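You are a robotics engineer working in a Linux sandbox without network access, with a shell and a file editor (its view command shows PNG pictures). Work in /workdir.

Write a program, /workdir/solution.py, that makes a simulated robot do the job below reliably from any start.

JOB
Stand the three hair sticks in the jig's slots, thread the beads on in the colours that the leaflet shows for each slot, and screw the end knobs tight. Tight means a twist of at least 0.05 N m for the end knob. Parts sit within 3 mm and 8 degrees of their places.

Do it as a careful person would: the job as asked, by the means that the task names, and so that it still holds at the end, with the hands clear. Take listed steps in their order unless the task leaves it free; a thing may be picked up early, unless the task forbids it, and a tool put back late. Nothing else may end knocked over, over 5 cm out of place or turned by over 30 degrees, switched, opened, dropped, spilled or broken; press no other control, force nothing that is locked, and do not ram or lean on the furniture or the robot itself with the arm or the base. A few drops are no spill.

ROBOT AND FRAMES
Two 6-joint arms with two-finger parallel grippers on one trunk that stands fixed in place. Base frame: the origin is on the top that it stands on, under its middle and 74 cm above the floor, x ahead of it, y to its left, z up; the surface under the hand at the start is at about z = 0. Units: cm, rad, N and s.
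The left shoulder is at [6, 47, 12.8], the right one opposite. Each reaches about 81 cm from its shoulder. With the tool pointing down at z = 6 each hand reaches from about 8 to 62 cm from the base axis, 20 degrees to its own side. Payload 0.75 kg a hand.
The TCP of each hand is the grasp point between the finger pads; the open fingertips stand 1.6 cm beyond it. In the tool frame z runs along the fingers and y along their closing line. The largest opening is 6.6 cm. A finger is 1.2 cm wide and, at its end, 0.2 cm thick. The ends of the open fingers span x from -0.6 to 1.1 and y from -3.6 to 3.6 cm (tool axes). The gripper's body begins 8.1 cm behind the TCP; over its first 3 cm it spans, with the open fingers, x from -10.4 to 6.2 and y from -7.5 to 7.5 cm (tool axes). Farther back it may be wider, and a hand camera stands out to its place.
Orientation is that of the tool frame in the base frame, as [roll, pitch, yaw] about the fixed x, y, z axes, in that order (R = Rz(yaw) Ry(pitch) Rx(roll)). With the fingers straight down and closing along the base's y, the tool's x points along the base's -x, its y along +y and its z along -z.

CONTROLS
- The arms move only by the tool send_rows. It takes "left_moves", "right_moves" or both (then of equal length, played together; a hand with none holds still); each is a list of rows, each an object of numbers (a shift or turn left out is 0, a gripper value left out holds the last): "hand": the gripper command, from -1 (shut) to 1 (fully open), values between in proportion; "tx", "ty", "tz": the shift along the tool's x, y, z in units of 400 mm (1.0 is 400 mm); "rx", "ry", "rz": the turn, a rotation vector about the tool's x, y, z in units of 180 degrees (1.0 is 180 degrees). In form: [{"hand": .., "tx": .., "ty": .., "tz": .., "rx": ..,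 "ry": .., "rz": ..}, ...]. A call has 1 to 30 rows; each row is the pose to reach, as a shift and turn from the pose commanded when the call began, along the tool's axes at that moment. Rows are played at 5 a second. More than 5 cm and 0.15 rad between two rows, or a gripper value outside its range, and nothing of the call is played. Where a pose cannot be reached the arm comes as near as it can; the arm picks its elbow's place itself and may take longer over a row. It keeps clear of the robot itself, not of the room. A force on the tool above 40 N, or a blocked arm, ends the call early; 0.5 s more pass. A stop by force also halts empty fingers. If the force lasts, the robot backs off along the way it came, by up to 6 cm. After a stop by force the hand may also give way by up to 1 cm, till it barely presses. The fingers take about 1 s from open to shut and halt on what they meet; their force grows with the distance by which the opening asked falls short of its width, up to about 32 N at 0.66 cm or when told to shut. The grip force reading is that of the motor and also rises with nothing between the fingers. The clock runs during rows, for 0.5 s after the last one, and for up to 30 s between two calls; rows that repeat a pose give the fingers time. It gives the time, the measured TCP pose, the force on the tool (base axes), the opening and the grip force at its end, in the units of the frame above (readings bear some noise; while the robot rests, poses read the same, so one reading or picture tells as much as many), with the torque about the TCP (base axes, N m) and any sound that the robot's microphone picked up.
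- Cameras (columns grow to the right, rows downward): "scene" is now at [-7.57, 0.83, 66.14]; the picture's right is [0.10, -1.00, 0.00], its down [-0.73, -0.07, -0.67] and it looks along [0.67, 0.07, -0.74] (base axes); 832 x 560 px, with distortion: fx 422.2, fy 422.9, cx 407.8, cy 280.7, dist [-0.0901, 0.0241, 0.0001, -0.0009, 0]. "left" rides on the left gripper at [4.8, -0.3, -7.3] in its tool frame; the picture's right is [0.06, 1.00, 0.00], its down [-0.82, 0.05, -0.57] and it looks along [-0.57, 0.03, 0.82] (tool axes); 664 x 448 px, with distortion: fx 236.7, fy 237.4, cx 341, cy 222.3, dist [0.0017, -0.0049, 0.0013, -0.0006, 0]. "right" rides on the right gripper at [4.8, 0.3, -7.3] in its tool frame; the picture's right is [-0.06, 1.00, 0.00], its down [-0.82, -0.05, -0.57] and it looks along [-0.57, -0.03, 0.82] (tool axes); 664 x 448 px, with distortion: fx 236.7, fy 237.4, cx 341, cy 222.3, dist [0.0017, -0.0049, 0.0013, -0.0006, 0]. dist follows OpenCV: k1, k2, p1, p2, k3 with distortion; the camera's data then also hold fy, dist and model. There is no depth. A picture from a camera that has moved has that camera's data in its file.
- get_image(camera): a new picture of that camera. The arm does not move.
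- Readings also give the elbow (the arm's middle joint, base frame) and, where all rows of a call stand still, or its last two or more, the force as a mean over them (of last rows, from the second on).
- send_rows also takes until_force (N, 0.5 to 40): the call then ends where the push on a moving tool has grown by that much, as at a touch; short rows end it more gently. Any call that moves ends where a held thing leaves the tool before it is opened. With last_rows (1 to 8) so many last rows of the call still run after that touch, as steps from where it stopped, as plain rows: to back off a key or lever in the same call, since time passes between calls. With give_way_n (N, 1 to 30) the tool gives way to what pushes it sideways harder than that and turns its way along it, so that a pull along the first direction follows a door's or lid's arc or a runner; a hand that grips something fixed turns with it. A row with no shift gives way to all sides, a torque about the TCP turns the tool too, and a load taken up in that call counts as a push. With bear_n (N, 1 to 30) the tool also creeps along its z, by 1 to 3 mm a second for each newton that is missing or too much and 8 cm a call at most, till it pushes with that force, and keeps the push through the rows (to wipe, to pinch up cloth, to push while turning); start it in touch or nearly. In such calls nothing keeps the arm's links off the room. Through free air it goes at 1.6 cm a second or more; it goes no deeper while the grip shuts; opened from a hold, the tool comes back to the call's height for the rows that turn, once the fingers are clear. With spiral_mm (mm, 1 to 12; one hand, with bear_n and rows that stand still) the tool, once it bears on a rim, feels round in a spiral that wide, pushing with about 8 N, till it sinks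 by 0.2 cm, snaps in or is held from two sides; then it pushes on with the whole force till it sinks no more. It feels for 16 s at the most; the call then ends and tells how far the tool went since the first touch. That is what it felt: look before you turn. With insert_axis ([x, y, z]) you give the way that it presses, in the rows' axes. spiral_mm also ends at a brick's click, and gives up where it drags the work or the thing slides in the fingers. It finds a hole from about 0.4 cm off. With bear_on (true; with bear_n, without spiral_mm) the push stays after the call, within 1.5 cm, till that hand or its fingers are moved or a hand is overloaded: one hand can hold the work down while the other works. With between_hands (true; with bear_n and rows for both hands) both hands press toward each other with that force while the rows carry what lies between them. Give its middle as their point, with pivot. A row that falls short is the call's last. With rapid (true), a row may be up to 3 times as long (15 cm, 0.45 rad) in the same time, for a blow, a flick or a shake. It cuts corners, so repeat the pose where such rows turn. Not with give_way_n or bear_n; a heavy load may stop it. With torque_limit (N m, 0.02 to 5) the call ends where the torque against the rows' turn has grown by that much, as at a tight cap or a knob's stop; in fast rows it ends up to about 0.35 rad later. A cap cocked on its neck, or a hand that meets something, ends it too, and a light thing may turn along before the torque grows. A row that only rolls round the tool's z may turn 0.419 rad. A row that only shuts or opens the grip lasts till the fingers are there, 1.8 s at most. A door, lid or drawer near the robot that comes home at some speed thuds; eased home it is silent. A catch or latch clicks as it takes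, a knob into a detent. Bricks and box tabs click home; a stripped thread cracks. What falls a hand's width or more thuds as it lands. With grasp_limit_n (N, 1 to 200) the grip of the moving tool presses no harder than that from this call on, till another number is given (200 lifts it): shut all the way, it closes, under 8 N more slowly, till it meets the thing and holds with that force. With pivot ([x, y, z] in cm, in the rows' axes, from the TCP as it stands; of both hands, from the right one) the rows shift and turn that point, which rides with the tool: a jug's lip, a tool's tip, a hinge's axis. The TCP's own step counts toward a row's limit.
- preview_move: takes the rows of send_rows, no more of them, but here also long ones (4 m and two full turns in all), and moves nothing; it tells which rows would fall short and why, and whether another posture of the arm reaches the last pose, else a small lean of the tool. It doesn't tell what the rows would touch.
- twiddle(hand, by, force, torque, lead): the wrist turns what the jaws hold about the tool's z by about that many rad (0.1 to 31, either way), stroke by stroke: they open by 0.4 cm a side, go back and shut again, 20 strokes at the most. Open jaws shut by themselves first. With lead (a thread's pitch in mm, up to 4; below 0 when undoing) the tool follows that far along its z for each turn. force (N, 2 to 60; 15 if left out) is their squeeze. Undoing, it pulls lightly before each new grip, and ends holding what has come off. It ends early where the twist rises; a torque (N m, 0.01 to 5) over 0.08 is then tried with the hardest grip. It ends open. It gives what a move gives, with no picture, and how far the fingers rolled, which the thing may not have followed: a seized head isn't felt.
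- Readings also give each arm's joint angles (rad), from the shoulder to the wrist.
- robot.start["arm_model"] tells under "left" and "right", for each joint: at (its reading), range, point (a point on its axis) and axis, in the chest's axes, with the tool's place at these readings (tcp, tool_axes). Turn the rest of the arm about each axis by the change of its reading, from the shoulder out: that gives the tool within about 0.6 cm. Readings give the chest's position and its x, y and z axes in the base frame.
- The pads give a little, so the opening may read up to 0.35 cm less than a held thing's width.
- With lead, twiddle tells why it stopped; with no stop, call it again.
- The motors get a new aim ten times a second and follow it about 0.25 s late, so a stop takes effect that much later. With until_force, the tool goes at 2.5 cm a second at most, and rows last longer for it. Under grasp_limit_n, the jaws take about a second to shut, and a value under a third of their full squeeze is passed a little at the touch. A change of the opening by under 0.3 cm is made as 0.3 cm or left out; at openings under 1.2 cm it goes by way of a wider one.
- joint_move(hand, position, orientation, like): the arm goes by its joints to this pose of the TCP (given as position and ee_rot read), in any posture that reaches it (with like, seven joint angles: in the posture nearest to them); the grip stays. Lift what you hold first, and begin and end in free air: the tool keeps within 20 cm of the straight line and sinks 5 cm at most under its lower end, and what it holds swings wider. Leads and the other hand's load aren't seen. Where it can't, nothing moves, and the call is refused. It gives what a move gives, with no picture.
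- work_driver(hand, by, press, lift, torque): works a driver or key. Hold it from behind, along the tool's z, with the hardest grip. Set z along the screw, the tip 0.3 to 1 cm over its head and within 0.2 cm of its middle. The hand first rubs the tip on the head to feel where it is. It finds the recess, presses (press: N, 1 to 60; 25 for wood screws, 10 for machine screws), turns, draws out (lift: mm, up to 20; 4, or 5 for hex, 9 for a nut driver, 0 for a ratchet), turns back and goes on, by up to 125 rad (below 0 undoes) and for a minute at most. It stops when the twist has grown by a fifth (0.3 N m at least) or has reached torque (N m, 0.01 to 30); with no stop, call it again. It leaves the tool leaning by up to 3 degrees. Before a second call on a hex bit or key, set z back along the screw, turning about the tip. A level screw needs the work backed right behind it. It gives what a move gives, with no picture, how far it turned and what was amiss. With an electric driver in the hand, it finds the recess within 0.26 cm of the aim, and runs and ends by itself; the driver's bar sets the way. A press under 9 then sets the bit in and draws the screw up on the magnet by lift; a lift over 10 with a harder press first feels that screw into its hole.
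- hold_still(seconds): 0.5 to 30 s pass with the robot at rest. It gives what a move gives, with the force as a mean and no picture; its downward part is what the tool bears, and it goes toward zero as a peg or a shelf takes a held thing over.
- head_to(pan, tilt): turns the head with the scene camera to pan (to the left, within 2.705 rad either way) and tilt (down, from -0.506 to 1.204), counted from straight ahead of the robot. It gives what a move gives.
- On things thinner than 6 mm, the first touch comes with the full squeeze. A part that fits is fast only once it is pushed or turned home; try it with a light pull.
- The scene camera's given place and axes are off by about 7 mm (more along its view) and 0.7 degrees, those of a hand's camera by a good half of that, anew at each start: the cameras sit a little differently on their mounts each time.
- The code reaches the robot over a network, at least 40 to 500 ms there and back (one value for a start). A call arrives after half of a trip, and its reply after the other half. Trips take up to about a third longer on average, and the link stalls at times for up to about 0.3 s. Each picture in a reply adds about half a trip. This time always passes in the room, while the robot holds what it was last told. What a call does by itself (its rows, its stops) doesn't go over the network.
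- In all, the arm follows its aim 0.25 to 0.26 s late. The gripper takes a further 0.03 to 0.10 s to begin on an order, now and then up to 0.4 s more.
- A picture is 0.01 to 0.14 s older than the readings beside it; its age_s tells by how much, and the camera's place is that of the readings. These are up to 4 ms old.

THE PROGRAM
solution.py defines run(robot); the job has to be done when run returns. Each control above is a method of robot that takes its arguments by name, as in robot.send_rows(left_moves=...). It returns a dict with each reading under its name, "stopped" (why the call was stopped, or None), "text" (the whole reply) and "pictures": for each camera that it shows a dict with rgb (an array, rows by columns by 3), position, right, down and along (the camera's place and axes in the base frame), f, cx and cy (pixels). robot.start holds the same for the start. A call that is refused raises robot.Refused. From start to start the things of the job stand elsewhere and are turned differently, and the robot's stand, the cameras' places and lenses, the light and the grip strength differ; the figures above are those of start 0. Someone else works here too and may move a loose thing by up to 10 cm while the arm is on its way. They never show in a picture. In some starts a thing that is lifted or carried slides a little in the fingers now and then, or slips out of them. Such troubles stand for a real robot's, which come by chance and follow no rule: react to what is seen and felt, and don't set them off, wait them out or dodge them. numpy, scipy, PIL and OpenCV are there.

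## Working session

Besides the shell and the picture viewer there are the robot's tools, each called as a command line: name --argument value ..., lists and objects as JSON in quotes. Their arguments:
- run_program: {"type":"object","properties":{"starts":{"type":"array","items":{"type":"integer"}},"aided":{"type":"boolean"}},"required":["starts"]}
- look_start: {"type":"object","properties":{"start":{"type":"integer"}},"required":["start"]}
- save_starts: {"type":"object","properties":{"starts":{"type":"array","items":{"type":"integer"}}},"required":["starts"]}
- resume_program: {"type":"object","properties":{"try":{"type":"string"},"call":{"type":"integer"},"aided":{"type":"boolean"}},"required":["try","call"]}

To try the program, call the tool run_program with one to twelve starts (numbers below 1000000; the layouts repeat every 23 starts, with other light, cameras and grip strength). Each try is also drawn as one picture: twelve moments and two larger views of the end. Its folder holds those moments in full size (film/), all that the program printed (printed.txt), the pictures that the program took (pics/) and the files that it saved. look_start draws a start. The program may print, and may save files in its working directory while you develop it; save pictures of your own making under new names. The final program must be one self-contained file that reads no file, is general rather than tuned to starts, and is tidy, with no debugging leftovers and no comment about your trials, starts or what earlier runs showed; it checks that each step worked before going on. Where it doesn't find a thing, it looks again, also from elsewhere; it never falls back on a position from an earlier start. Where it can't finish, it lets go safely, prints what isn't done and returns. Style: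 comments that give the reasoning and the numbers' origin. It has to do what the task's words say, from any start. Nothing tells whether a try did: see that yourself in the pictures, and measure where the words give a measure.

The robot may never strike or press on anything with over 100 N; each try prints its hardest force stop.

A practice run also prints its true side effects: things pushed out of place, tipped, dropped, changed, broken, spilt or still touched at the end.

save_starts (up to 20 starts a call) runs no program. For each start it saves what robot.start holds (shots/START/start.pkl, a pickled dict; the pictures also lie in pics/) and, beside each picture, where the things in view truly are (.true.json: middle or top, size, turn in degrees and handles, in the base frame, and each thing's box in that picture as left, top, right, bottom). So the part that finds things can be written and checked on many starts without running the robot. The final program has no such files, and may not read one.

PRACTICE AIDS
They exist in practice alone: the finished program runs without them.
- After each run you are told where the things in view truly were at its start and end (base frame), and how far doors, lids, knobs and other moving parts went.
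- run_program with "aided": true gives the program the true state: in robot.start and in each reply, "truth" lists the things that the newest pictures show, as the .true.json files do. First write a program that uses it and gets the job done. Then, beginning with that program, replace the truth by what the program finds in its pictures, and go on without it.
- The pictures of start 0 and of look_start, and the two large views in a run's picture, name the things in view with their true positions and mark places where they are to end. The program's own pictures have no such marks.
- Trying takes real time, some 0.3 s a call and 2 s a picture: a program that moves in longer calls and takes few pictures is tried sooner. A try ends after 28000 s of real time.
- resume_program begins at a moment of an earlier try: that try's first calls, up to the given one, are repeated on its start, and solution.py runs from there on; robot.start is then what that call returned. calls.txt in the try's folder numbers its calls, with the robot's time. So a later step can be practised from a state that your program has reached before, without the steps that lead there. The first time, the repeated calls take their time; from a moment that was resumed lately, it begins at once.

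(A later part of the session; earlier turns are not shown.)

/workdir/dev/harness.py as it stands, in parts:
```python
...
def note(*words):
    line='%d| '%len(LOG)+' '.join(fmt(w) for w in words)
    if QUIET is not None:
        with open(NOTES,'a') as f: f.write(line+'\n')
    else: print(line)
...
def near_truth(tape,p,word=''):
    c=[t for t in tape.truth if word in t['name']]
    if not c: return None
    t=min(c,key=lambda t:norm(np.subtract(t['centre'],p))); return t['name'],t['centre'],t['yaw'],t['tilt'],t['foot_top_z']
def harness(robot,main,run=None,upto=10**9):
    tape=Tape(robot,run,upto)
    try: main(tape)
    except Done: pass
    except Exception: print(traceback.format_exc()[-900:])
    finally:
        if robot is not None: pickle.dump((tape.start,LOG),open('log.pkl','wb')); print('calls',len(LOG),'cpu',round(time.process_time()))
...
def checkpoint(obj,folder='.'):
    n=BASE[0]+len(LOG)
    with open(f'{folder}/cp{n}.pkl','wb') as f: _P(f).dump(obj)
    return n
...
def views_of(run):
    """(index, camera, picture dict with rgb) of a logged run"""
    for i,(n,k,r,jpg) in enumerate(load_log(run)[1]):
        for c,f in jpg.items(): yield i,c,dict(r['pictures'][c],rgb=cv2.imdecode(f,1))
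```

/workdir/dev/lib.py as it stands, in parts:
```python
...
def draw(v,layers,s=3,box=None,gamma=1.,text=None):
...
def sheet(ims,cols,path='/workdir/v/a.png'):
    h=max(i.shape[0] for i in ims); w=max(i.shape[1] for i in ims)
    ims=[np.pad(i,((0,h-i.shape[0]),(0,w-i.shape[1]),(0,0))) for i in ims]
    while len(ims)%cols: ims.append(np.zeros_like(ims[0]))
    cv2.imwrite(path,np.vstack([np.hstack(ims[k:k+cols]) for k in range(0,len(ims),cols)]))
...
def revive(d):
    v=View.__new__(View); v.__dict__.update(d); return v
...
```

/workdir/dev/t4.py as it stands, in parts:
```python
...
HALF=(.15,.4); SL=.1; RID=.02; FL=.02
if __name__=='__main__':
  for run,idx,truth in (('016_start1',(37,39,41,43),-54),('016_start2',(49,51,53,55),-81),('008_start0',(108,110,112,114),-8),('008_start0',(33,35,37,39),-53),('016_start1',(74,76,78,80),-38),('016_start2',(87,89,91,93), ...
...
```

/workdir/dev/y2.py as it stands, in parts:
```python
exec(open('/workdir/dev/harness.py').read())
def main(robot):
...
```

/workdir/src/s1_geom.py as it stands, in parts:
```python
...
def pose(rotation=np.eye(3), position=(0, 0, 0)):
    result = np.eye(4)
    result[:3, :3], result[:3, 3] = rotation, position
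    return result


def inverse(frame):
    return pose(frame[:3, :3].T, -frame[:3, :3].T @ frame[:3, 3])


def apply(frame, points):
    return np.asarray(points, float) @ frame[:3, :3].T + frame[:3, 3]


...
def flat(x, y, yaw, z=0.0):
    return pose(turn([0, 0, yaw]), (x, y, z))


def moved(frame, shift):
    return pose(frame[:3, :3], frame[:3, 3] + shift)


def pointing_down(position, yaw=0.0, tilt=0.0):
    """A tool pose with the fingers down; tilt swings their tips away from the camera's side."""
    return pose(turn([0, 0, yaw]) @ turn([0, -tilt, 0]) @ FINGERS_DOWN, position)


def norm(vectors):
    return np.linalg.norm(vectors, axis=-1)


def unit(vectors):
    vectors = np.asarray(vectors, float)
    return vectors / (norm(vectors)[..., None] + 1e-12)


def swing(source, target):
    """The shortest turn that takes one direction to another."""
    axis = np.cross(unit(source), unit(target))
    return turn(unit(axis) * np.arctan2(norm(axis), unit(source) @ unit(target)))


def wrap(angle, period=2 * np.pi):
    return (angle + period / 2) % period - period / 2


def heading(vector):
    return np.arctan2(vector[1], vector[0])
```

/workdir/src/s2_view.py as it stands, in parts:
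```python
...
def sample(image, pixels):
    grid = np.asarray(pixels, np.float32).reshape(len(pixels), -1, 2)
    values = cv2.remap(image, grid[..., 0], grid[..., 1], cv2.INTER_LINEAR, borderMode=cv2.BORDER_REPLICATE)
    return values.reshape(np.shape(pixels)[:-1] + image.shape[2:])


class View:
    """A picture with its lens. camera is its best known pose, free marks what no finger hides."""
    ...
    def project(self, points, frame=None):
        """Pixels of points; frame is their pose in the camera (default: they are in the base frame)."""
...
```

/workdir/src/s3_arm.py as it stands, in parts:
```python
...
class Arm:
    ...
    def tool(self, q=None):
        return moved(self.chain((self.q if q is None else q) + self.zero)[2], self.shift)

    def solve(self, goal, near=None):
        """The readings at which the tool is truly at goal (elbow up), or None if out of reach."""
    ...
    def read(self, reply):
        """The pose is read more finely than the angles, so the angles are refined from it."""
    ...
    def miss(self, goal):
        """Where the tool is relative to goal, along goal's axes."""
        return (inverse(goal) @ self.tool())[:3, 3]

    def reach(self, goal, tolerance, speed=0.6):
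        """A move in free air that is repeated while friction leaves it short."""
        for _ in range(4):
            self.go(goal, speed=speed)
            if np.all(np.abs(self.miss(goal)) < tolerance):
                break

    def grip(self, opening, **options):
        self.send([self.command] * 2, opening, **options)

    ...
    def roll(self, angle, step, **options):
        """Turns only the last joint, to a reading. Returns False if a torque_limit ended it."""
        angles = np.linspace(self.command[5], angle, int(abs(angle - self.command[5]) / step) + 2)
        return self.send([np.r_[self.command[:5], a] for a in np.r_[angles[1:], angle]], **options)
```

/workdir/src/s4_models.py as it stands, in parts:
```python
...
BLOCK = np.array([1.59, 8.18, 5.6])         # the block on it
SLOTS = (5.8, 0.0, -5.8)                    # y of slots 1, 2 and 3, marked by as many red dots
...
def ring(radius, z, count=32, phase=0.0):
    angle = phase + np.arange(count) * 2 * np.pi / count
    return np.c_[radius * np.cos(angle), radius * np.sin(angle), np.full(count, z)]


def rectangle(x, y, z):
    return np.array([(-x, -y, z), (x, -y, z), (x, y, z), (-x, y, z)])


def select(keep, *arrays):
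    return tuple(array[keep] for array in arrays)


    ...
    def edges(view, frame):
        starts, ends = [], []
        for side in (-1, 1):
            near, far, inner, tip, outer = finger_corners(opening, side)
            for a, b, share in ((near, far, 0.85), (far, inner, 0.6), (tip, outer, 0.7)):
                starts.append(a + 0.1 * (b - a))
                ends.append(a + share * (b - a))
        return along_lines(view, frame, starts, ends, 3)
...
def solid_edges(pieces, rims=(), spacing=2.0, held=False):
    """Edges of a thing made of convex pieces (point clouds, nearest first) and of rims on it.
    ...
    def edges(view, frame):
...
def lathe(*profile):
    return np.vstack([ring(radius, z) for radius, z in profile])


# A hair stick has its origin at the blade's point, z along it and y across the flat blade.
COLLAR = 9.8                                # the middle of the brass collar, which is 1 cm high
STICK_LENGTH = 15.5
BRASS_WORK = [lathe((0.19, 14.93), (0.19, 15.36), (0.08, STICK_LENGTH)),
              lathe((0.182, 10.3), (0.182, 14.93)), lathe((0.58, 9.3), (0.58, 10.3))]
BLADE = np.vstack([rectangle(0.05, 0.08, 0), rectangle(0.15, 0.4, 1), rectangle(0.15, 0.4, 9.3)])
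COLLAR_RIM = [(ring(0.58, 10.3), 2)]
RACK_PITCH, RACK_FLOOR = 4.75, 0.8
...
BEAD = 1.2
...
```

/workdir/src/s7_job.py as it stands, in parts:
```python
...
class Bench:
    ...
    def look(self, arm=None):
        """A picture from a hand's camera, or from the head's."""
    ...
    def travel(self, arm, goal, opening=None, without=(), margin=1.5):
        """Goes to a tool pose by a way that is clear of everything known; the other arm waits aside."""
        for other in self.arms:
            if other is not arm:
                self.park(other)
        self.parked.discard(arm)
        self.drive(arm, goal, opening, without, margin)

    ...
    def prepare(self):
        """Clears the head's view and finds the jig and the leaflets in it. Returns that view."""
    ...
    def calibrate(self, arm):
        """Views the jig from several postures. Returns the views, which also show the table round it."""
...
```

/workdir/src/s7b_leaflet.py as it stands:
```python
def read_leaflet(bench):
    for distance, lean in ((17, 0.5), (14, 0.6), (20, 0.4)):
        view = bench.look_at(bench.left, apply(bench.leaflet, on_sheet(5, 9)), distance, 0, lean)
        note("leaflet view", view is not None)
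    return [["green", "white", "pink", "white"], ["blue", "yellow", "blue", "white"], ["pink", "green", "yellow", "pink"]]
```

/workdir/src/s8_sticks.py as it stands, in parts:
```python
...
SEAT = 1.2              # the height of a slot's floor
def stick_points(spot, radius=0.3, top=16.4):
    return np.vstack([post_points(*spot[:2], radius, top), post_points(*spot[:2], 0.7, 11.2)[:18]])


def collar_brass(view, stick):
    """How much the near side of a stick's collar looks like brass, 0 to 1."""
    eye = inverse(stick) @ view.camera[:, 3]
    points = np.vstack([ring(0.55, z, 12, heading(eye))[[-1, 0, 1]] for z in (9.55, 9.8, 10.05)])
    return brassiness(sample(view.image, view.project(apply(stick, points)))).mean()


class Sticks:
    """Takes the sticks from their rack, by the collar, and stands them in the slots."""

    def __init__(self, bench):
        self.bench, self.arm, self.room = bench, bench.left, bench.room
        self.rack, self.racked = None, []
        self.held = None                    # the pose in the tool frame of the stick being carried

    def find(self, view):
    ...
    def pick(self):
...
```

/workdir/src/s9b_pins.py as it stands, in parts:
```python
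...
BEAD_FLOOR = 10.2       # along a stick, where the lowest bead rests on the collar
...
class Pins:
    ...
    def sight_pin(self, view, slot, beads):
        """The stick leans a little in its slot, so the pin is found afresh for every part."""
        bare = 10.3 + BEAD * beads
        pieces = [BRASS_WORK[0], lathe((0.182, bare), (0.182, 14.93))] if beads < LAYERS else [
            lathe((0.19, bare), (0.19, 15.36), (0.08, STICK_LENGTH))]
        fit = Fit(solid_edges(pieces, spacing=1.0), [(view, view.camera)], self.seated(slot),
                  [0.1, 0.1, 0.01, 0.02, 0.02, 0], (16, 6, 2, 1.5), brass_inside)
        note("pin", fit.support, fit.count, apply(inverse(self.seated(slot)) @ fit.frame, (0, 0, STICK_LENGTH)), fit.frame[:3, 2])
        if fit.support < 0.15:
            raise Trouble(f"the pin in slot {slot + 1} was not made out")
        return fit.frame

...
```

```bash
cd /workdir; cat runs/017*/notes.txt | grep -v "drift\|leaflet\|grip\|calib\|rack" | cut -c1-170
```

```text
56| 2 0.64 -82 [-0.8  -0.15 10.22] 0 [-0.41 -0.75] 5.60 -90.00
67| 2 0.64 -82 [-0.8  -0.15 10.22] 0.20 [-0.22 -0.27 -0.12 -0.08 -0.21 -0.35 0.03] 1.20 -90.00
109| 1 0.72 -148 [ 0.07  0.11 10.31] 0 [0.09 0.01 0.08 -0.04 0.02 -0.01 -0.03] 1.20 -90.00
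141| 0 0.76 -37 [ 0.23 -0.03 10.41] 0 [-0.42 -0.73] 5.60 -90.00
145| 0 0.76 -37 [ 0.23 -0.03 10.41] 0.20 [-0.39 -0.72] 5.60 -90.00
151| 0 0.76 -37 [ 0.23 -0.03 10.41] -0.20 [-0.32 -0.66] 5.50 -90.00
156| 0 0.76 -37 [ 0.23 -0.03 10.41] 0.40 [-0.30 -0.59] 5.50 -90.00
167| 0 0.76 -37 [ 0.23 -0.03 10.41] -0.40 [-0.20 -0.47 -0.92 -1.56 -2.09 -1.12 -1.57] 5.30 -85.00
58| 2 0.81 -82 [ 0.1   0.03 10.35] 0 [-0.42 -0.75] 5.60 -90.00
64| 2 0.81 -82 [ 0.1   0.03 10.35] 0.20 [-0.39 -0.74] 5.60 -91.00
77| 2 0.81 -82 [ 0.1   0.03 10.35] -0.20 [-0.13 0.01 -0.10 -0.08 -0.09 -0.19 -0.51] 1.70 -90.00
109| 1 0.80 -148 [ 0.1  -0.02 10.45] 0 [-0.44 -0.80] 5.60 -90.00
120| 1 0.80 -148 [ 0.1  -0.02 10.45] 0.20 [-0.02 -0.05 -0.16 -0.09 -0.08 -0.00 -0.08] 1.30 -91.00
152| 0 0.83 -38 [ 0.37 -0.01 10.42] 0 [-0.40 -0.76] 5.60 -90.00
164| 0 0.83 -38 [ 0.37 -0.01 10.42] 0.20 [-0.07 -0.06 -0.05 -0.06 -0.00 -0.06 -0.11] 1.30 -90.00
55| 2 0.77 -69 [ 0.43 -0.04 10.42] 0 [-0.32 -0.65] 5.60 -90.00
59| 2 0.77 -69 [ 0.43 -0.04 10.42] 0.20 [-0.31 -0.65] 5.60 -90.00
64| 2 0.77 -69 [ 0.43 -0.04 10.42] -0.20 [-0.28 -0.62] 5.60 -90.00
68| 2 0.77 -69 [ 0.43 -0.04 10.42] 0.40 [-0.27 -0.60] 5.50 -90.00
72| 2 0.77 -69 [ 0.43 -0.04 10.42] -0.40 [-0.22 -0.52] 5.50 -90.00
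56| 2 0.83 -54 [ 0.45 -0.01 10.47] 0 [-0.40 -0.75] 5.60 -90.00
67| 2 0.83 -54 [ 0.45 -0.01 10.47] 0.20 [-0.05 -0.09 -0.23 -0.77 -1.38 -0.29 -0.37] 1.60 -84.00
99| 1 0.84 -120 [ 0.19 -0.21 10.44] 0 [-0.44 -0.79] 5.60 -89.00
110| 1 0.84 -120 [ 0.19 -0.21 10.44] 0.20 [0.00 -0.09 -0.10 -0.13 -0.12 -0.09 -0.33] 1.30 -87.00
149| 0 0.82 -9 [ 0.13  0.   10.43] 0 [0.03 0.09 -0.03 0.02 0.02 0.02 -0.02] 1.20 -90.00
```

```bash
cd /workdir; cat > dev/t6.py <<'E'
exec(open('/workdir/dev/harness.py').read())
collar=pose(position=(0,0,COLLAR))
def records(pattern='runs/017*/out.pkl'):
    for f in sorted(glob.glob(pattern)):
        for o in pickle.load(open(f,'rb')):
            if o[0]=='held':
                r=o[1]; r['views']=[revive(v) for v in r['views']]; r['inside']=[revive(v) for v in r['inside']]; r['above']=revive(r['above']); r['name']=f[14:16]+str(r['slot']); yield r
def energy(V):
    E=0
    for v in V:
        L=np.log(v.image+15); g=(cv2.Sobel(L,cv2.CV_32F,1,0)**2+cv2.Sobel(L,cv2.CV_32F,0,1)**2).sum(2)**.5; E=E+g/(g+.8)
    v=copy.copy(V[0]); v.image=np.repeat((E/len(V)*330)[...,None],3,2); return v
def slot_in_tool(r,v):
    tcp=pose(position=(v.camera@inverse(r['mount']))[:3,3])
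    fit=Fit(jig_edges,[(v,v.camera)],r['jig'],[.2]*3+[.005]*3,(6,3,1.5,1.5),pivot=tcp)
    return r['mount']@inverse(v.camera)@fit.frame@flat(0,SLOTS[r['slot']],0,BLOCK[2])
def brass(r,v,h): return Fit(solid_edges(BRASS_WORK,COLLAR_RIM,2,True),[(v,r['mount'])],h,[.1,.05,.15,.03,.03,0],(10,4,2,1.5),brass_inside,h@collar).frame
if __name__=='__main__':
  ims=[];im2=[]
  for r in records():
    F=inverse(r['mount'])@r['held']; e=energy(r['views']); u=e.project((0,0,0),F)
    box=(u[0]-16,u[1]-14,u[0]+16,u[1]+30); ims.append(draw(e,[solid_edges([BLADE],held=True,spacing=1.5)(e,F)[1]],5,box,text=r['name']))
    a=r['above']; S=slot_in_tool(r,a); im2.append(draw(a,[a.project(rectangle(.21,.46,0),inverse(r['mount'])@S)],5,box))
    out=[]
    for v in r['inside'][-2:]:
        S=slot_in_tool(r,v); h=brass(r,v,r['held']); out.append((inverse(h)@S)[:3,3]*[1,1,1]); out.append((S[:3,3]-apply(h,(0,0,out[-1][2])))[:2]); out.append(h[:3,3]-r['held'][:3,3])
    print(r['name'],*[x for i,x in enumerate(out) if i%3])
  sheet(ims+im2,10)
E
python3 dev/t6.py
```

```text
2/2 [-0.21 -0.  ] [ 0.11  0.09 -0.04] [-0.2   0.01] [ 0.03  0.07 -0.05]
2/1 [-0.18 -0.02] [ 0.2   0.   -0.03] [-0.2   0.04] [ 0.25  0.01 -0.03]
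2/0 [ 1.72 -0.26] [-0.06  0.1  -0.09] [ 2.06 -0.27] [0.11 0.18 0.08]
3/2 [-0.2  -0.04] [ 0.58  0.1  -0.06] [ 0.16 -0.05] [0.22 0.12 0.14]
3/1 [-0.25  0.01] [ 0.01  0.07 -0.03] [-0.26  0.  ] [ 0.02  0.06 -0.04]
3/0 [-0.26  0.04] [ 0.16 -0.02 -0.03] [-0.23  0.03] [ 0.11 -0.    0.  ]
4/2
5/2 [-0.27  0.  ] [ 0.52  0.08 -0.04] [0.08 0.  ] [0.48 0.17 0.05]
5/1 [-0.25 -0.04] [ 0.09  0.28 -0.03] [-0.25 -0.01] [ 0.1   0.27 -0.03]
5/0 [-0.29  0.04] [ 0.33 -0.   -0.01] [-0.29  0.03] [ 0.35 -0.01 -0.  ]
```

View /workdir/v/a.png

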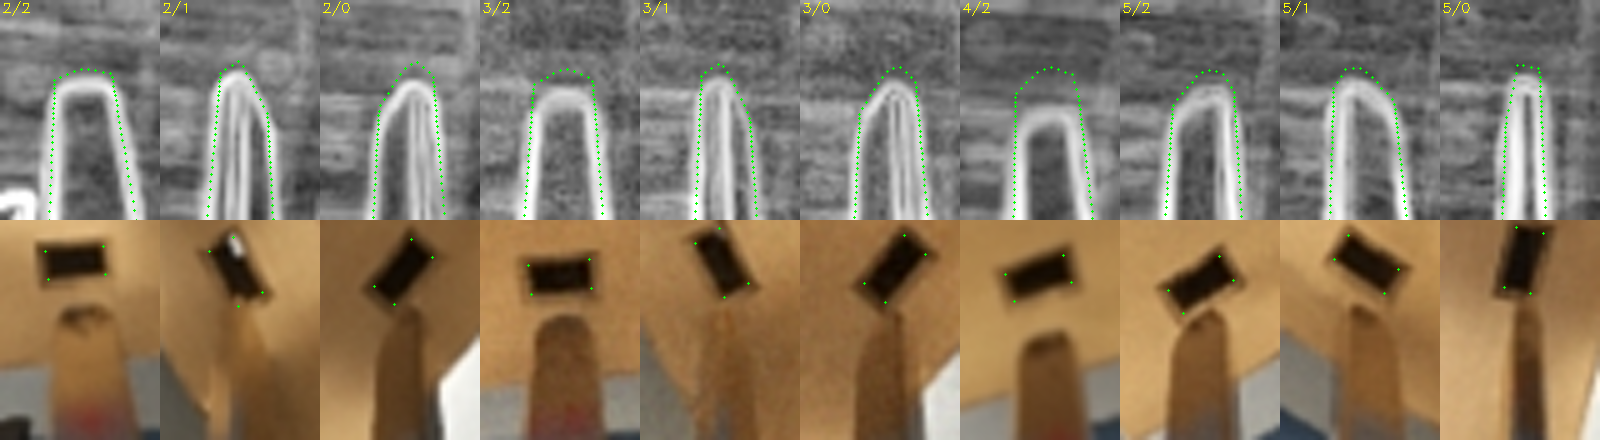

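```bash
cd /workdir; cat > dev/t7.py <<'E'
__name__='x'
exec(open('/workdir/dev/t6.py').read())
from scipy.special import erf
def section(a,b,c): return np.array([(sx*x,sy*y,0) for x,y in ((a,b-c),(a-c,b)) for sx in (1,-1) for sy in (1,-1)])
across=np.arange(-.9,.901,.03)
def rows_of(views,frame):
    eye=inverse(frame)[:3,3]; facing=flat(0,0,heading(eye))
    px=views[0].project(np.stack(np.broadcast_arrays(0,across,np.arange(1.8,6.3,.45)[:,None]),-1),frame@facing)
    return np.concatenate([np.sqrt(sample(v.image,px)+8) for v in views],0),facing,norm(eye[:2])
def scan(rows,S,yaws,RID,FL,blurs,offs,SL):
    C=rows.transpose(0,2,1); out=[]
    for yaw in yaws:
        c=apply(flat(0,0,yaw),S); u=c[:,1]*(1+c[:,0]*SL)
        lo,hi=c[u.argmin()],c[u.argmax()]; front=np.cross(hi-lo,c-lo)[:,2]<=1e-9; e=u[front]; best=(1e9,)
        for blur in blurs:
            for off in offs:
                A=np.c_[np.ones(len(across))*30,across,erf((across[:,None]-e-off)/blur/2**.5)]
                Q=np.eye(len(across))-A@np.linalg.solve(A.T@A+np.eye(A.shape[1])*RID,A.T)
                best=min(best,(np.log(((C@Q)*C).sum((1,2))/C[0].size+FL).mean(),off,blur))
        out.append((*best,yaw))
    return np.array(out)
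if 1:
  R=list(records()); D=[rows_of(r['views'],inverse(r['mount'])@r['held']) for r in R]
  print('true',[round(np.degrees(wrap(-heading(d[1][:,0]),np.pi))) for d in D])
  for a,b,c,RID,FL in ((.15,.4,.06,.1,.02),(.15,.4,.06,1,.02),(.15,.4,.09,1,.02),(.16,.42,.06,1,.02),(.15,.4,.04,1,.02),(.15,.4,.06,3,.02)):
    out=[]
    for rows,F,d in D:
        o=scan(rows,section(a,b,c),np.radians(np.arange(-90,90,3)),RID,FL,(.045,.07),np.arange(-.15,.151,.025),.025); k=o[:,0].argmin()
        out.append(round(np.degrees(wrap(o[k,3]+heading(F[:,0]),np.pi))))
    print(a,b,c,RID,FL,out)
E
time python3 dev/t7.py 2>&1 | tail -12
```

```text
true [1, -60, 49, 5, -62, 48, 15, 33, -35, 78]
0.15 0.4 0.06 0.1 0.02 [-16, 0, -1, 7, -1, 0, -30, -6, 5, 33]
0.15 0.4 0.06 1 0.02 [-10, 3, -1, 1, -58, -6, -30, -6, 8, 36]
0.15 0.4 0.09 1 0.02 [-7, 6, -7, 1, -64, -9, -18, -9, 23, 33]
0.16 0.42 0.06 1 0.02 [-13, 0, 2, -17, -1, 0, -39, 0, 2, 0]
0.15 0.4 0.04 1 0.02 [-16, 3, -1, -20, -58, 0, -39, -6, 5, -3]
0.15 0.4 0.06 3 0.02 [-10, 6, -7, -11, -58, -6, -33, -12, 8, 36]
real	0m8.374s
user	0m8.334s
sys	0m0.240s
```

```bash
cd /workdir; cat > dev/t8.py <<'E'
__name__='x'
exec(open('/workdir/dev/t6.py').read())
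def section(a,b,c,z): return np.array([(sx*x,sy*y,z) for x,y in ((a,b-c),(a-c,b)) for sx in (1,-1) for sy in (1,-1)])
def blade(g): return np.vstack([rectangle(g[0],g[1],0),section(g[2],g[3],g[4],g[5]),section(g[2],g[3],g[4],9.3)])
def tensor(V):
    """mean over views of the saturated gradient in 12 directions"""
    out=0; ang=np.arange(12)*np.pi/12
    for v in V:
        L=cv2.GaussianBlur(np.sqrt(v.image+8),(0,0),.5); gx,gy=(cv2.Sobel(L,cv2.CV_32F,*o,ksize=3)/8 for o in((1,0),(0,1)))
        g=np.stack([norm(gx*np.cos(a)+gy*np.sin(a)) for a in ang],0); out=out+g/(g+SAT)
    return np.float32(out/len(V))
SAT=.6
def estimate(r,B,T,yaws,tipw=3):
    v=r['views'][0]; frame=inverse(r['mount'])@r['held']; eye=inverse(frame)[:3,3]; F=frame@flat(0,0,heading(eye)); out=[]
    dx,dy=(a.ravel() for a in np.meshgrid(np.arange(-1,.6,.025),np.arange(-.2,.21,.025)))
    for yaw in yaws:
        P,uv,n=solid_edges([apply(flat(0,0,yaw),B)],held=True,spacing=1.)(v,F); k=P[:,2]<6; P,uv,n=P[k],uv[k],n[k]
        w=np.where(P[:,2]<1.6,tipw,1.); w=w/w.sum(); lever=1-P[:,2]/COLLAR
        mx,my=(v.project(P+lever[:,None]*d,F)-uv for d in((.1,0,0),(0,.1,0)))
        U=uv+dx[:,None,None]*10*mx+dy[:,None,None]*10*my; o=np.round(np.arctan2(n[:,1],n[:,0])/np.pi*12).astype(int)%12
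        S=sum(sample(T[j],U[:,o==j])@w[o==j] for j in set(o)); i=S.argmax(); out.append((S[i],dx[i],dy[i],yaw))
    return np.array(out),F
if 1:
  R=list(records()); TT=[tensor(r['views']) for r in R]
  for g,tw in (((.05,.08,.15,.4,0.,1),3),((.05,.08,.15,.4,.06,1),3),((.05,.08,.15,.4,.06,1.3),3),((.05,.08,.15,.4,.04,.7),3),((.05,.08,.16,.42,.06,1),3),((.05,.08,.15,.4,.06,1),6)):
    out=[];sc=[];X=[]
    for r,T in zip(R,TT):
        o,F=estimate(r,blade(g),T,np.radians(np.arange(-90,90,3)),tw); k=o[:,0].argmax(); true=heading((inverse(F)@inverse(r['mount'])@r['held'])[:,0])
        out.append(round(np.degrees(wrap(o[k,3]-true,np.pi)))); sc.append(o[k,0]); X.append(o[k,1])
    print(g,tw,out,np.mean(sc).round(3),np.array(X))
E
time python3 dev/t8.py 2>&1 | tail -12
```

```text
(0.05, 0.08, 0.15, 0.4, 0.0, 1) 3 [-10, 3, -1, -11, -25, -3, -9, 12, -16, 3] 0.587 [-0.22 -0.2  -0.32 -0.4  -0.42 -0.27 -0.67 -0.42 -0.27 -1.  ]
(0.05, 0.08, 0.15, 0.4, 0.06, 1) 3 [-4, 9, -10, 25, -25, -12, 9, 3, 2, 6] 0.592 [-0.2  -0.17 -0.3  -0.37 -0.42 -0.27 -0.65 -0.4  -0.27 -1.  ]
(0.05, 0.08, 0.15, 0.4, 0.06, 1.3) 3 [-1, 9, -10, 16, -25, -18, 12, 0, -1, 6] 0.589 [-0.17 -0.12 -0.25 -0.32 -0.3  -0.25 -0.62 -0.37 -0.22 -1.  ]
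(0.05, 0.08, 0.15, 0.4, 0.04, 0.7) 3 [-1, 9, -10, 25, -25, -12, 12, 0, -7, 6] 0.59 [-0.25 -0.25 -0.35 -0.47 -0.47 -0.35 -0.72 -0.47 -0.35 -1.  ]
(0.05, 0.08, 0.16, 0.42, 0.06, 1) 3 [-10, 6, -7, 31, -25, -9, 24, 6, -10, 9] 0.591 [-0.22 -0.2  -0.32 -0.4  -0.42 -0.3  -0.67 -0.45 -0.3  -0.95]
(0.05, 0.08, 0.15, 0.4, 0.06, 1) 6 [2, 9, -7, -11, -25, -12, 9, -3, 2, 6] 0.583 [-0.22 -0.17 -0.3  -0.37 -0.4  -0.27 -0.65 -0.4  -0.27 -1.  ]
real	0m11.003s
user	0m10.696s
sys	0m0.475s
```

```bash
cd /workdir; cat > dev/t9.py <<'E'
exec(open('/workdir/dev/harness.py').read())
for s in range(12):
    T=json.load(open(glob.glob(f'shots/{s}/pics/*scene*.true.json')[0])); T=T if isinstance(T,list) else T.get('things',T)
    S=[t for t in T if 'stick' in t['name']]; d=np.subtract(S[-1]['centre'],S[0]['centre'])
    print(s,[round(t['yaw']-np.degrees(heading(d))) for t in S],[t['tilt'] for t in S],end='; ')
ims=[]
for run in ('017_start3','017_start5'):
  V=[(i,View(p)) for i,c,p in views_of(run) if c=='left']
  out=pickle.load(open(f'runs/{run}/out.pkl','rb')); R=[o for o in out if o[0]=='racked']
  for o in (R[0],R[1],R[3],R[4],R[6],R[7]):
    v=revive(o[1]); u=v.project(apply(o[3],(0,0,6))); ims.append(draw(v,[],3,(u[0]-40,u[1]-50,u[0]+40,u[1]+100),.6))
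sheet(ims,6)
E
python3 dev/t9.py
```

```text
0 [-68, -133, -23] [3, 3, 3]; 1 [-68, -133, -23] [3, 3, 3]; 2 [-68, -133, -23] [3, 3, 3]; 3 [-68, -133, -23] [3, 3, 3]; 4 [-69, -134, -24] [3, 3, 3]; 5 [-68, -133, -23] [3, 3, 3]; 6 [-68, -133, -23] [3, 3, 3]; 7 [-68, -133, -23] [3, 3, 3]; 8 [-68, -133, -23] [3, 3, 3]; 9 [-68, -133, -23] [3, 3, 3]; 10 [-68, -133, -23] [3, 3, 3]; 11 [-67, -132, -22] [3, 3, 3]; 
```

View /workdir/v/a.png

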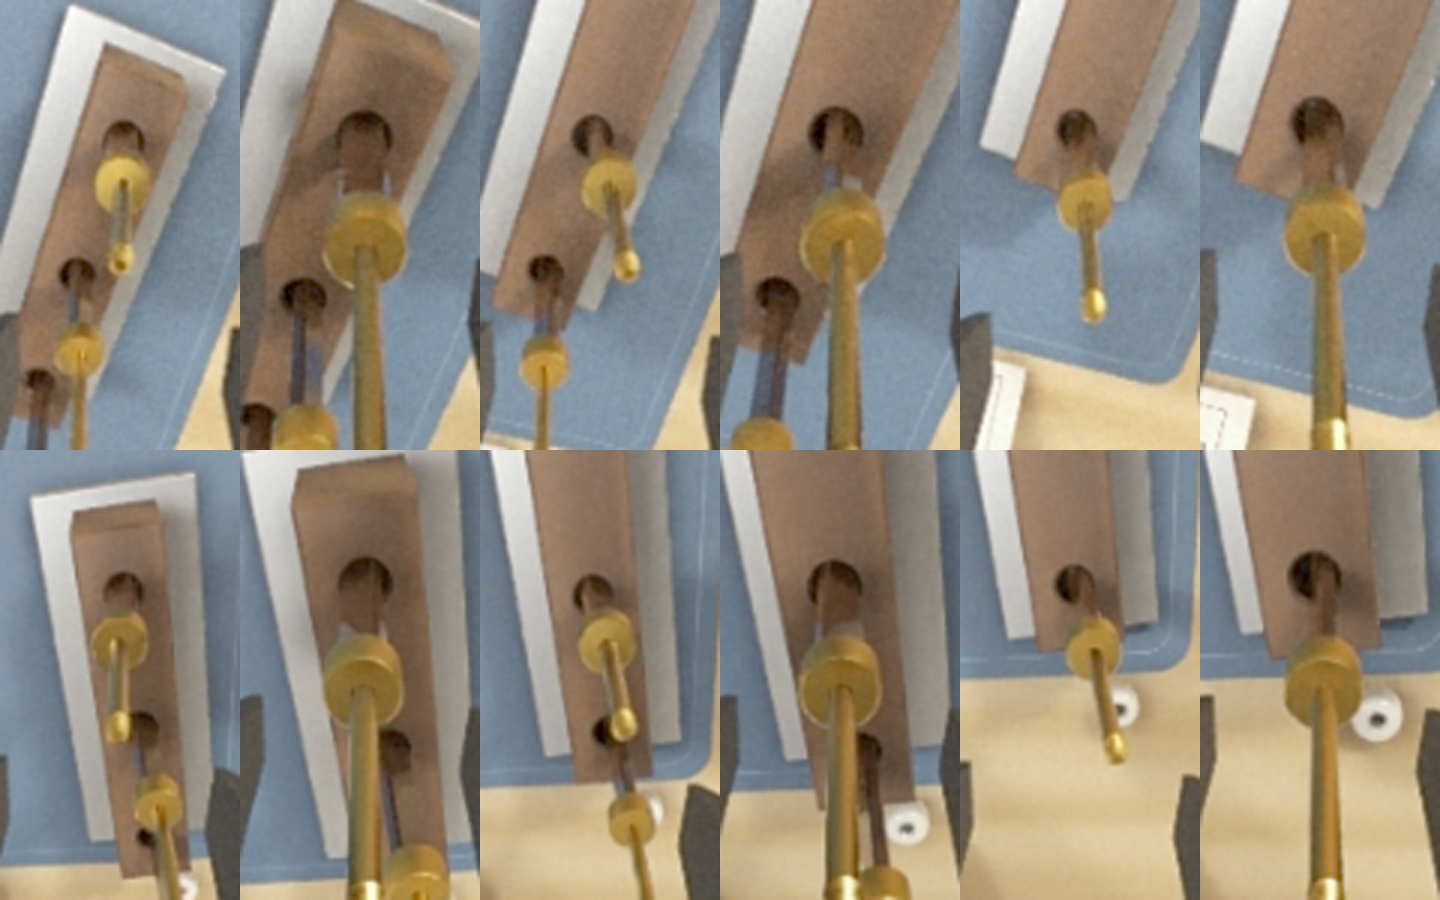

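```bash
cd /workdir; cat > dev/t10.py <<'E'
__name__='x'
exec(open('/workdir/dev/t8.py').read().split('if 1:')[0])
R=list(records()); TT=[tensor(r['views']) for r in R]
def tip(r,held,B,T):
    v=r['views'][0]; F=inverse(r['mount'])@held
    dx,dy=(a.ravel() for a in np.meshgrid(np.arange(-1,.8,.02),np.arange(-.2,.21,.02)))
    P,uv,n=solid_edges([B],held=True,spacing=1.)(v,F); k=P[:,2]<5; P,uv,n=P[k],uv[k],n[k]; lever=1-P[:,2]/COLLAR
    mx,my=(v.project(P+lever[:,None]*(held[:3,:3].T@d),F)-uv for d in((.1,0,0),(0,.1,0)))
    U=uv+dx[:,None,None]*10*mx+dy[:,None,None]*10*my; o=np.round(np.arctan2(n[:,1],n[:,0])/np.pi*12).astype(int)%12
    def ev(U):
        E=np.zeros(U.shape[:2])
        for j in set(o): E[:,o==j]=sample(T[j],U[:,o==j])
        return E
    end=P[:,2]<1.3; beyond=unit(mx.mean(0))*4
    S=ev(U)[:,~end].mean(1)+(ev(U)-ev(U+beyond))[:,end].mean(1); i=S.argmax(); return dx[i],dy[i],S[i]
for lo,hi in ((9.3,10.3),(9.2,10.2),(9.15,10.2)):
    W=[BRASS_WORK[0],lathe((.182,hi),(.182,14.93)),lathe((.58,lo),(.58,hi))]; RIM=[(ring(.58,hi),2)]; out=[];sup=[]
    for r,T in zip(R,TT):
        f=Fit(solid_edges(W,RIM,2,True),[(v,r['mount']) for v in r['views']],r['held'],[.2,.1,.25,.06,.04,0],(10,4,2,1.5,1.5),brass_inside,r['held']@collar)
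        out.append((*tip(r,f.frame,blade((.05,.08,.15,.4,.05,1)),T),f.frame[2,3],f.support))
    print(lo,hi); print(np.array(out).T)
E
python3 dev/t10.py
```

```text
9.3 10.3
[[-0.14 -0.12 -0.26 -0.34 -0.22 -0.24 -0.58 -0.34 -0.22 -0.34]
 [ 0.04  0.02 -0.02  0.04  0.04 -0.02  0.04 -0.04  0.08  0.12]
 [ 0.98  0.83  0.84  0.96  0.79  0.86  0.86  0.89  0.9   0.79]
 [10.2  10.3  10.4  10.35 10.44 10.42 10.41 10.48 10.44 10.43]
 [ 0.69  0.76  0.78  0.83  0.81  0.82  0.77  0.83  0.85  0.82]]
9.2 10.2
[[ 0.02  0.04 -0.06 -0.14 -0.04 -0.06 -0.36 -0.16 -0.02 -0.14]
 [ 0.02  0.02 -0.04  0.02  0.02 -0.04  0.02 -0.06  0.06  0.1 ]
 [ 0.98  0.84  0.83  0.95  0.79  0.86  0.86  0.9   0.88  0.79]
 [10.16 10.28 10.38 10.34 10.43 10.42 10.4  10.48 10.43 10.42]
 [ 0.69  0.75  0.79  0.83  0.81  0.82  0.78  0.85  0.84  0.82]]
9.15 10.2
[[ 0.02  0.06 -0.04 -0.1   0.   -0.04 -0.32 -0.1   0.02 -0.12]
 [ 0.02  0.02 -0.04  0.02  0.02 -0.04 -0.   -0.06  0.06  0.1 ]
 [ 0.98  0.83  0.83  0.95  0.79  0.86  0.86  0.9   0.89  0.8 ]
 [10.16 10.28 10.39 10.34 10.43 10.41 10.4  10.48 10.42 10.42]
 [ 0.69  0.76  0.78  0.81  0.79  0.82  0.77  0.84  0.84  0.82]]
```

```bash
cd /workdir; python3 - <<'E'
p='src/s4_models.py'; s=open(p).read()
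s=s.replace("COLLAR = 9.8 ","COLLAR = 9.7 ").replace("lathe((0.182, 10.3), (0.182, 14.93)), lathe((0.58, 9.3), (0.58, 10.3))]","lathe((0.182, 10.2), (0.182, 14.93)), lathe((0.58, 9.2), (0.58, 10.2))]")
s=s.replace("BLADE = np.vstack([rectangle(0.05, 0.08, 0), rectangle(0.15, 0.4, 1), rectangle(0.15, 0.4, 9.3)])","SECTION = np.vstack([rectangle(0.15, 0.35, 0), rectangle(0.1, 0.4, 0)])          # its edges are bevelled\nBLADE = np.vstack([rectangle(0.05, 0.08, 0), SECTION + UP, SECTION + 9.2 * UP])")
s=s.replace("COLLAR_RIM = [(ring(0.58, 10.3), 2)]","COLLAR_RIM = [(ring(0.58, 10.2), 2)]")
open(p,'w').write(s)
p='src/s9b_pins.py'; s=open(p).read(); s=s.replace("bare = 10.3 + BEAD * beads","bare = BEAD_FLOOR + 0.05 + BEAD * beads"); open(p,'w').write(s)
p='src/s8_sticks.py'; s=open(p).read()
s=s.replace('''class Sticks:''','''def find_point(views, mount, held):
    """Swings the held stick about its collar till the blade's outline lies on the edges.

    The blade is a mirror and fades into any one background, but it stays put in all the views."""
    def evidence(pixels, normals):
        change = np.array([norm(np.sqrt(sample(view.image, pixels + 0.8 * normals) + 8)
                                - np.sqrt(sample(view.image, pixels - 0.8 * normals) + 8)) for view in views])
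        return (change / (change + 1)).mean(0)

    view, frame = views[0], inverse(mount) @ held
    points, pixels, normals = solid_edges([BLADE], spacing=1.0, held=True)(view, frame)
    points, pixels, normals = select(points[:, 2] < 5, points, pixels, normals)
    lever, end = 1 - points[:, 2:] / COLLAR, points[:, 2] < 1.3
    along, across = (view.project(points + lever * way, frame) - pixels for way in 0.1 * held[:2, :3])
    shifts = np.array(list(itertools.product(np.arange(-0.7, 0.7, 0.02), np.arange(-0.2, 0.21, 0.02))))
    trials = pixels + 10 * (shifts[:, :1, None] * along + shifts[:, 1:, None] * across)
    # The long sides fit at any shift along the blade; the point is where they end.
    found, beyond = evidence(trials, normals), evidence(trials[:, end] + 4 * unit(along[0]), normals[end])
    score = found[:, ~end].mean(1) + (found[:, end] - beyond).mean(1)
    collar, point = apply(held, (0, 0, COLLAR)), held[:3, 3] + np.r_[shifts[score.argmax()], 0]
    note("point", shifts[score.argmax()], score.max())
    return pose(swing(held[:3, 2], collar - point) @ held[:3, :3], point)


class Sticks:''')
s=s.replace("for z in (9.55, 9.8, 10.05)","for z in (9.45, 9.7, 9.95)")
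open(p,'w').write(s)
E
cat > dev/y2.py <<'E'
exec(open('/workdir/dev/harness.py').read())
def main(robot):
    job=Job(robot); b=job.bench; S=job.sticks; arm=b.left
    scene=b.prepare(); S.find(scene); b.calibrate(arm); read_leaflet(b); out=[]
    def tr():
        p=arm.tool()[:3,3]; c=[t for t in robot.truth if 'stick' in t['name']]; return min(c,key=lambda t:norm(np.subtract(t['centre'],p)[:2]))
    def sight(stick,spread):
        view=b.look(arm)
        fit=Fit(solid_edges(BRASS_WORK,COLLAR_RIM),[(view,view.camera)],stick,spread,(4+40*spread[0],5,3,1.5),brass_inside,stick@pose(position=(0,0,COLLAR)))
        out.append(('racked',view.__dict__,stick,fit.frame)); return fit.frame
    S.sight=sight
    try:
      for slot in (2,1,0):
        S.pick(); arm.grip(0,grasp_limit_n=200); V=[]; W=[]
        eye=scene.camera[:3,3]; mid=eye+30*unit(apply(b.jig,(-10,-6,0))-eye)
        T=pointing_down(mid,heading(mid-arm.shoulder),.9)@pose(position=(0,0,-6))
        b.travel(arm,T); note('show',arm.q,arm.tool()[:3,3]); q5=arm.command[5]
        for a in np.radians(np.arange(-75,76,30)):
            arm.roll(q5+a,.3); w=b.look(); w.tool=arm.tool(); W.append(w.__dict__)
        for x in (-9,-6.5,-4,-1.5,1,4):
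            b.travel(arm,pointing_down(apply(b.jig,(x,7,19.5)))); V.append(b.look(arm))
        collar=pose(position=(0,0,COLLAR))
        f=Fit(solid_edges(BRASS_WORK,COLLAR_RIM,3,True),[(v,arm.mount) for v in V],S.held,[.2,.1,.25,.06,.04,0],(28,10,4,2,1.5),brass_inside,S.held@collar)
        yaw=np.radians(tr()['yaw'])+heading(b.jig[:,0]); held=f.frame@flat(0,0,wrap(yaw-heading((arm.tool()@f.frame)[:,1]),np.pi))
        held=find_point(V,arm.mount,held)
        rec=dict(views=[v.__dict__ for v in V],mount=arm.mount,held=held,rough=S.held,jig=b.jig,slot=slot,inside=[],scene=W); out.append(('held',rec))
        mouth=b.jig@flat(0,SLOTS[slot],0,BLOCK[2])
        if (mouth@inverse(held))[:3,1]@b.jig[:3,1]<0: held=held@flat(0,0,np.pi)
        drift=np.eye(4); dx=0
        def at(h): return inverse(drift)@moved(mouth,h*UP)@pose(position=(dx,0,0))@inverse(held)
        b.travel(arm,at(2.5)); arm.go(at(1.5),speed=.5); v=b.look(arm); drift=b.drift(v); rec['above']=v.__dict__
        for dx in (0,.12,-.12,.25,-.25):
            arm.go(at(.9),speed=.5); arm.reach(at(.3),(.05,.05,.15),.4); ms=[(inverse(mouth)@drift@arm.tool()@held)[:3,3]]
            for h in (-.35,-.7,-1.2,-2,-3,-3.7,-4.3):
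                arm.go(at(h),speed=.5,free=False); m=arm.miss(at(h)); ms.append(m[2] if h<-.4 else (inverse(mouth)@drift@arm.tool()@held)[:3,3])
                if h in(-2,-3): rec['inside'].append(b.look(arm).__dict__)
                if m[2]<-.5 and h>-1: break
            note(slot,f.support,round(np.degrees(yaw)),dx,ms,tr()['foot_top_z'][0],tr()['yaw'])
            if h<-4: break
        if tr()['foot_top_z'][0]>3: return
        arm.grip(2.6); b.load=None; stick=b.jig@flat(0,SLOTS[slot],0,SEAT); b.room.things['stood',slot]=stick_points(stick[:3,3]); arm.go(moved(arm.tool(),8.5*UP),speed=2)
        sight(stick,[.15,.15,.1,.02,.02,0])
    finally: pickle.dump(out,open('out.pkl','wb')); del S.sight; checkpoint(job)
def run(robot): harness(robot,main)
E
cp dev/y2.py solution.py; python3 - <<'E'
__name__='x'
exec(open('/workdir/dev/t6.py').read())
NOTES='/dev/stdout'
for r in list(records())[5:8]:
    f=Fit(solid_edges(BRASS_WORK,COLLAR_RIM,2,True),[(v,r['mount']) for v in r['views']],r['held'],[.2,.1,.25,.06,.04,0],(10,4,2,1.5,1.5),brass_inside,r['held']@collar)
    t=time.time(); find_point(r['views'],r['mount'],f.frame); print(time.time()-t)
E
```

```text
0.02768540382385254
0.029927730560302734
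0.030223369598388672
nt [-0.14 -0.06] 0.96
```

run_program --starts '[4,6,7]' --aided true

```text
start 4: the program ran to its end; ended at 229 s after 184 calls; force stops 0; side effects: none; picture: runs/018_start4/film.png
truly, at the start (base frame, cm): hair stick middle [28.9, 39.6, 8.6], turned -68.0 degrees; green bead middle [42.5, 13.0, 0.6], turned -93.0 degrees; white bead middle [24.9, 8.4, 0.6], turned -78.0 degrees; pink bead middle [28.9, -2.2, 0.6], turned 28.0 degrees; white bead middle [42.7, 18.6, 0.6], turned 171.0 degrees; hair stick middle [33.5, 39.8, 8.6], turned -133.0 degrees; blue bead middle [41.0, 9.3, 0.6], turned -76.0 degrees; yellow bead middle [24.5, -7.2, 0.6], turned 152.0 degrees; blue bead middle [25.5, 32.4, 0.6], turned -150.0 degrees; white bead middle [37.9, 1.8, 0.6], turned -89.0 degrees; hair stick middle [38.4, 39.7, 8.6], turned -23.0 degrees; pink bead middle [34.8, 29.8, 0.6], turned 17.0 degrees; green bead middle [19.0, -0.7, 0.6], turned 71.0 degrees; yellow bead middle [26.0, 47.3, 0.6], turned 129.0 degrees; pink bead middle [40.2, 25.4, 0.6], turned 153.0 degrees; end knob middle [43.5, 3.1, 0.7], turned -98.0 degrees
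truly, at the end (base frame, cm): hair stick middle [33.0, 11.2, 9.0], turned -89.0 degrees; green bead middle [42.5, 13.0, 0.6], turned -93.0 degrees; white bead middle [24.9, 8.4, 0.6], turned -78.0 degrees; pink bead middle [28.9, -2.2, 0.6], turned 28.0 degrees; white bead middle [42.7, 18.6, 0.6], turned 171.0 degrees; hair stick middle [33.0, 17.0, 9.0], turned -90.0 degrees; blue bead middle [41.0, 9.3, 0.6], turned -76.0 degrees; yellow bead middle [24.5, -7.2, 0.6], turned 152.0 degrees; blue bead middle [25.5, 32.4, 0.6], turned -150.0 degrees; white bead middle [37.9, 1.8, 0.6], turned -89.0 degrees; hair stick middle [32.9, 22.9, 9.0], turned -90.0 degrees; pink bead middle [34.8, 29.8, 0.6], turned 17.0 degrees; green bead middle [19.0, -0.7, 0.6], turned 71.0 degrees; yellow bead middle [26.0, 47.3, 0.6], turned 129.0 degrees; pink bead middle [40.2, 25.4, 0.6], turned 153.0 degrees; end knob middle [43.5, 3.1, 0.7], turned -98.0 degrees
calls 184 cpu 7

start 6: the program ran to its end; ended at 309 s after 193 calls; force stops 0; side effects: none; picture: runs/018_start6/film.png
truly, at the start (base frame, cm): hair stick middle [20.5, 38.4, 8.6], turned -50.0 degrees; green bead middle [43.8, 7.8, 0.6], turned -106.0 degrees; white bead middle [14.0, 29.3, 0.6], turned 111.0 degrees; pink bead middle [23.6, 0.2, 0.6], turned 147.0 degrees; white bead middle [36.2, 40.3, 0.6], turned -144.0 degrees; hair stick middle [24.8, 39.9, 8.6], turned -115.0 degrees; blue bead middle [44.6, 26.8, 0.6], turned -149.0 degrees; yellow bead middle [27.7, -3.6, 0.6], turned -66.0 degrees; blue bead middle [18.0, 16.6, 0.6], turned 43.0 degrees; white bead middle [34.2, 3.8, 0.6], turned 161.0 degrees; hair stick middle [29.6, 41.3, 8.6], turned -5.0 degrees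; pink bead middle [24.1, 24.8, 0.6], turned 94.0 degrees; green bead middle [44.4, 19.0, 0.6], turned -133.0 degrees; yellow bead middle [25.8, 5.3, 0.6], turned -11.0 degrees; pink bead middle [20.7, 28.6, 0.6], turned 174.0 degrees; end knob middle [39.5, 2.0, 0.7], turned -74.0 degrees
truly, at the end (base frame, cm): hair stick middle [33.1, 11.1, 9.0], turned -90.0 degrees; green bead middle [43.8, 7.8, 0.6], turned -106.0 degrees; white bead middle [14.0, 29.3, 0.6], turned 111.0 degrees; pink bead middle [23.6, 0.2, 0.6], turned 147.0 degrees; white bead middle [36.2, 40.3, 0.6], turned -144.0 degrees; hair stick middle [32.9, 17.1, 9.0], turned -89.0 degrees; blue bead middle [44.6, 26.8, 0.6], turned -149.0 degrees; yellow bead middle [27.7, -3.6, 0.6], turned -66.0 degrees; blue bead middle [18.0, 16.6, 0.6], turned 43.0 degrees; white bead middle [34.2, 3.8, 0.6], turned 161.0 degrees; hair stick middle [33.0, 22.8, 9.0], turned -90.0 degrees; pink bead middle [24.1, 24.8, 0.6], turned 94.0 degrees; green bead middle [44.4, 19.0, 0.6], turned -133.0 degrees; yellow bead middle [25.8, 5.3, 0.6], turned -11.0 degrees; pink bead middle [20.7, 28.6, 0.6], turned 174.0 degrees; end knob middle [39.5, 2.0, 0.7], turned -74.0 degrees
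calls 193 cpu 7

start 7: the program ran to its end; ended at 278 s after 191 calls; force stops 0; side effects: none; picture: runs/018_start7/film.png
truly, at the start (base frame, cm): hair stick middle [30.0, 47.0, 8.6], turned -73.0 degrees; green bead middle [40.9, 22.6, 0.6], turned 91.0 degrees; white bead middle [22.0, 38.8, 0.6], turned 55.0 degrees; pink bead middle [23.8, 8.6, 0.6], turned -112.0 degrees; white bead middle [22.4, 15.7, 0.6], turned -63.0 degrees; hair stick middle [34.6, 46.7, 8.6], turned -138.0 degrees; blue bead middle [21.3, 21.8, 0.6], turned 173.0 degrees; yellow bead middle [14.0, 5.8, 0.6], turned 133.0 degrees; blue bead middle [40.9, 9.9, 0.6], turned 145.0 degrees; white bead middle [43.3, 3.8, 0.6], turned -92.0 degrees; hair stick middle [39.4, 46.1, 8.6], turned -28.0 degrees; pink bead middle [47.4, 47.9, 0.6], turned 123.0 degrees; green bead middle [20.1, 31.7, 0.6], turned -44.0 degrees; yellow bead middle [44.7, 10.6, 0.6], turned 103.0 degrees; pink bead middle [12.4, 11.2, 0.6], turned -15.0 degrees; end knob middle [45.7, 15.0, 0.7], turned -102.0 degrees
truly, at the end (base frame, cm): hair stick middle [33.1, 16.1, 9.0], turned -90.0 degrees; green bead middle [40.9, 22.6, 0.6], turned 91.0 degrees; white bead middle [22.0, 38.8, 0.6], turned 55.0 degrees; pink bead middle [23.8, 8.6, 0.6], turned -112.0 degrees; white bead middle [22.4, 15.7, 0.6], turned -63.0 degrees; hair stick middle [33.0, 22.0, 9.0], turned -90.0 degrees; blue bead middle [21.3, 21.8, 0.6], turned 173.0 degrees; yellow bead middle [14.0, 5.8, 0.6], turned 133.0 degrees; blue bead middle [40.9, 9.9, 0.6], turned 145.0 degrees; white bead middle [43.3, 3.8, 0.6], turned -92.0 degrees; hair stick middle [33.0, 27.8, 9.0], turned -90.0 degrees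; pink bead middle [47.4, 47.9, 0.6], turned 123.0 degrees; green bead middle [20.1, 31.7, 0.6], turned -44.0 degrees; yellow bead middle [44.7, 10.6, 0.6], turned 103.0 degrees; pink bead middle [12.4, 11.2, 0.6], turned -15.0 degrees; end knob middle [45.7, 15.0, 0.7], turned -102.0 degrees
calls 191 cpu 7
```

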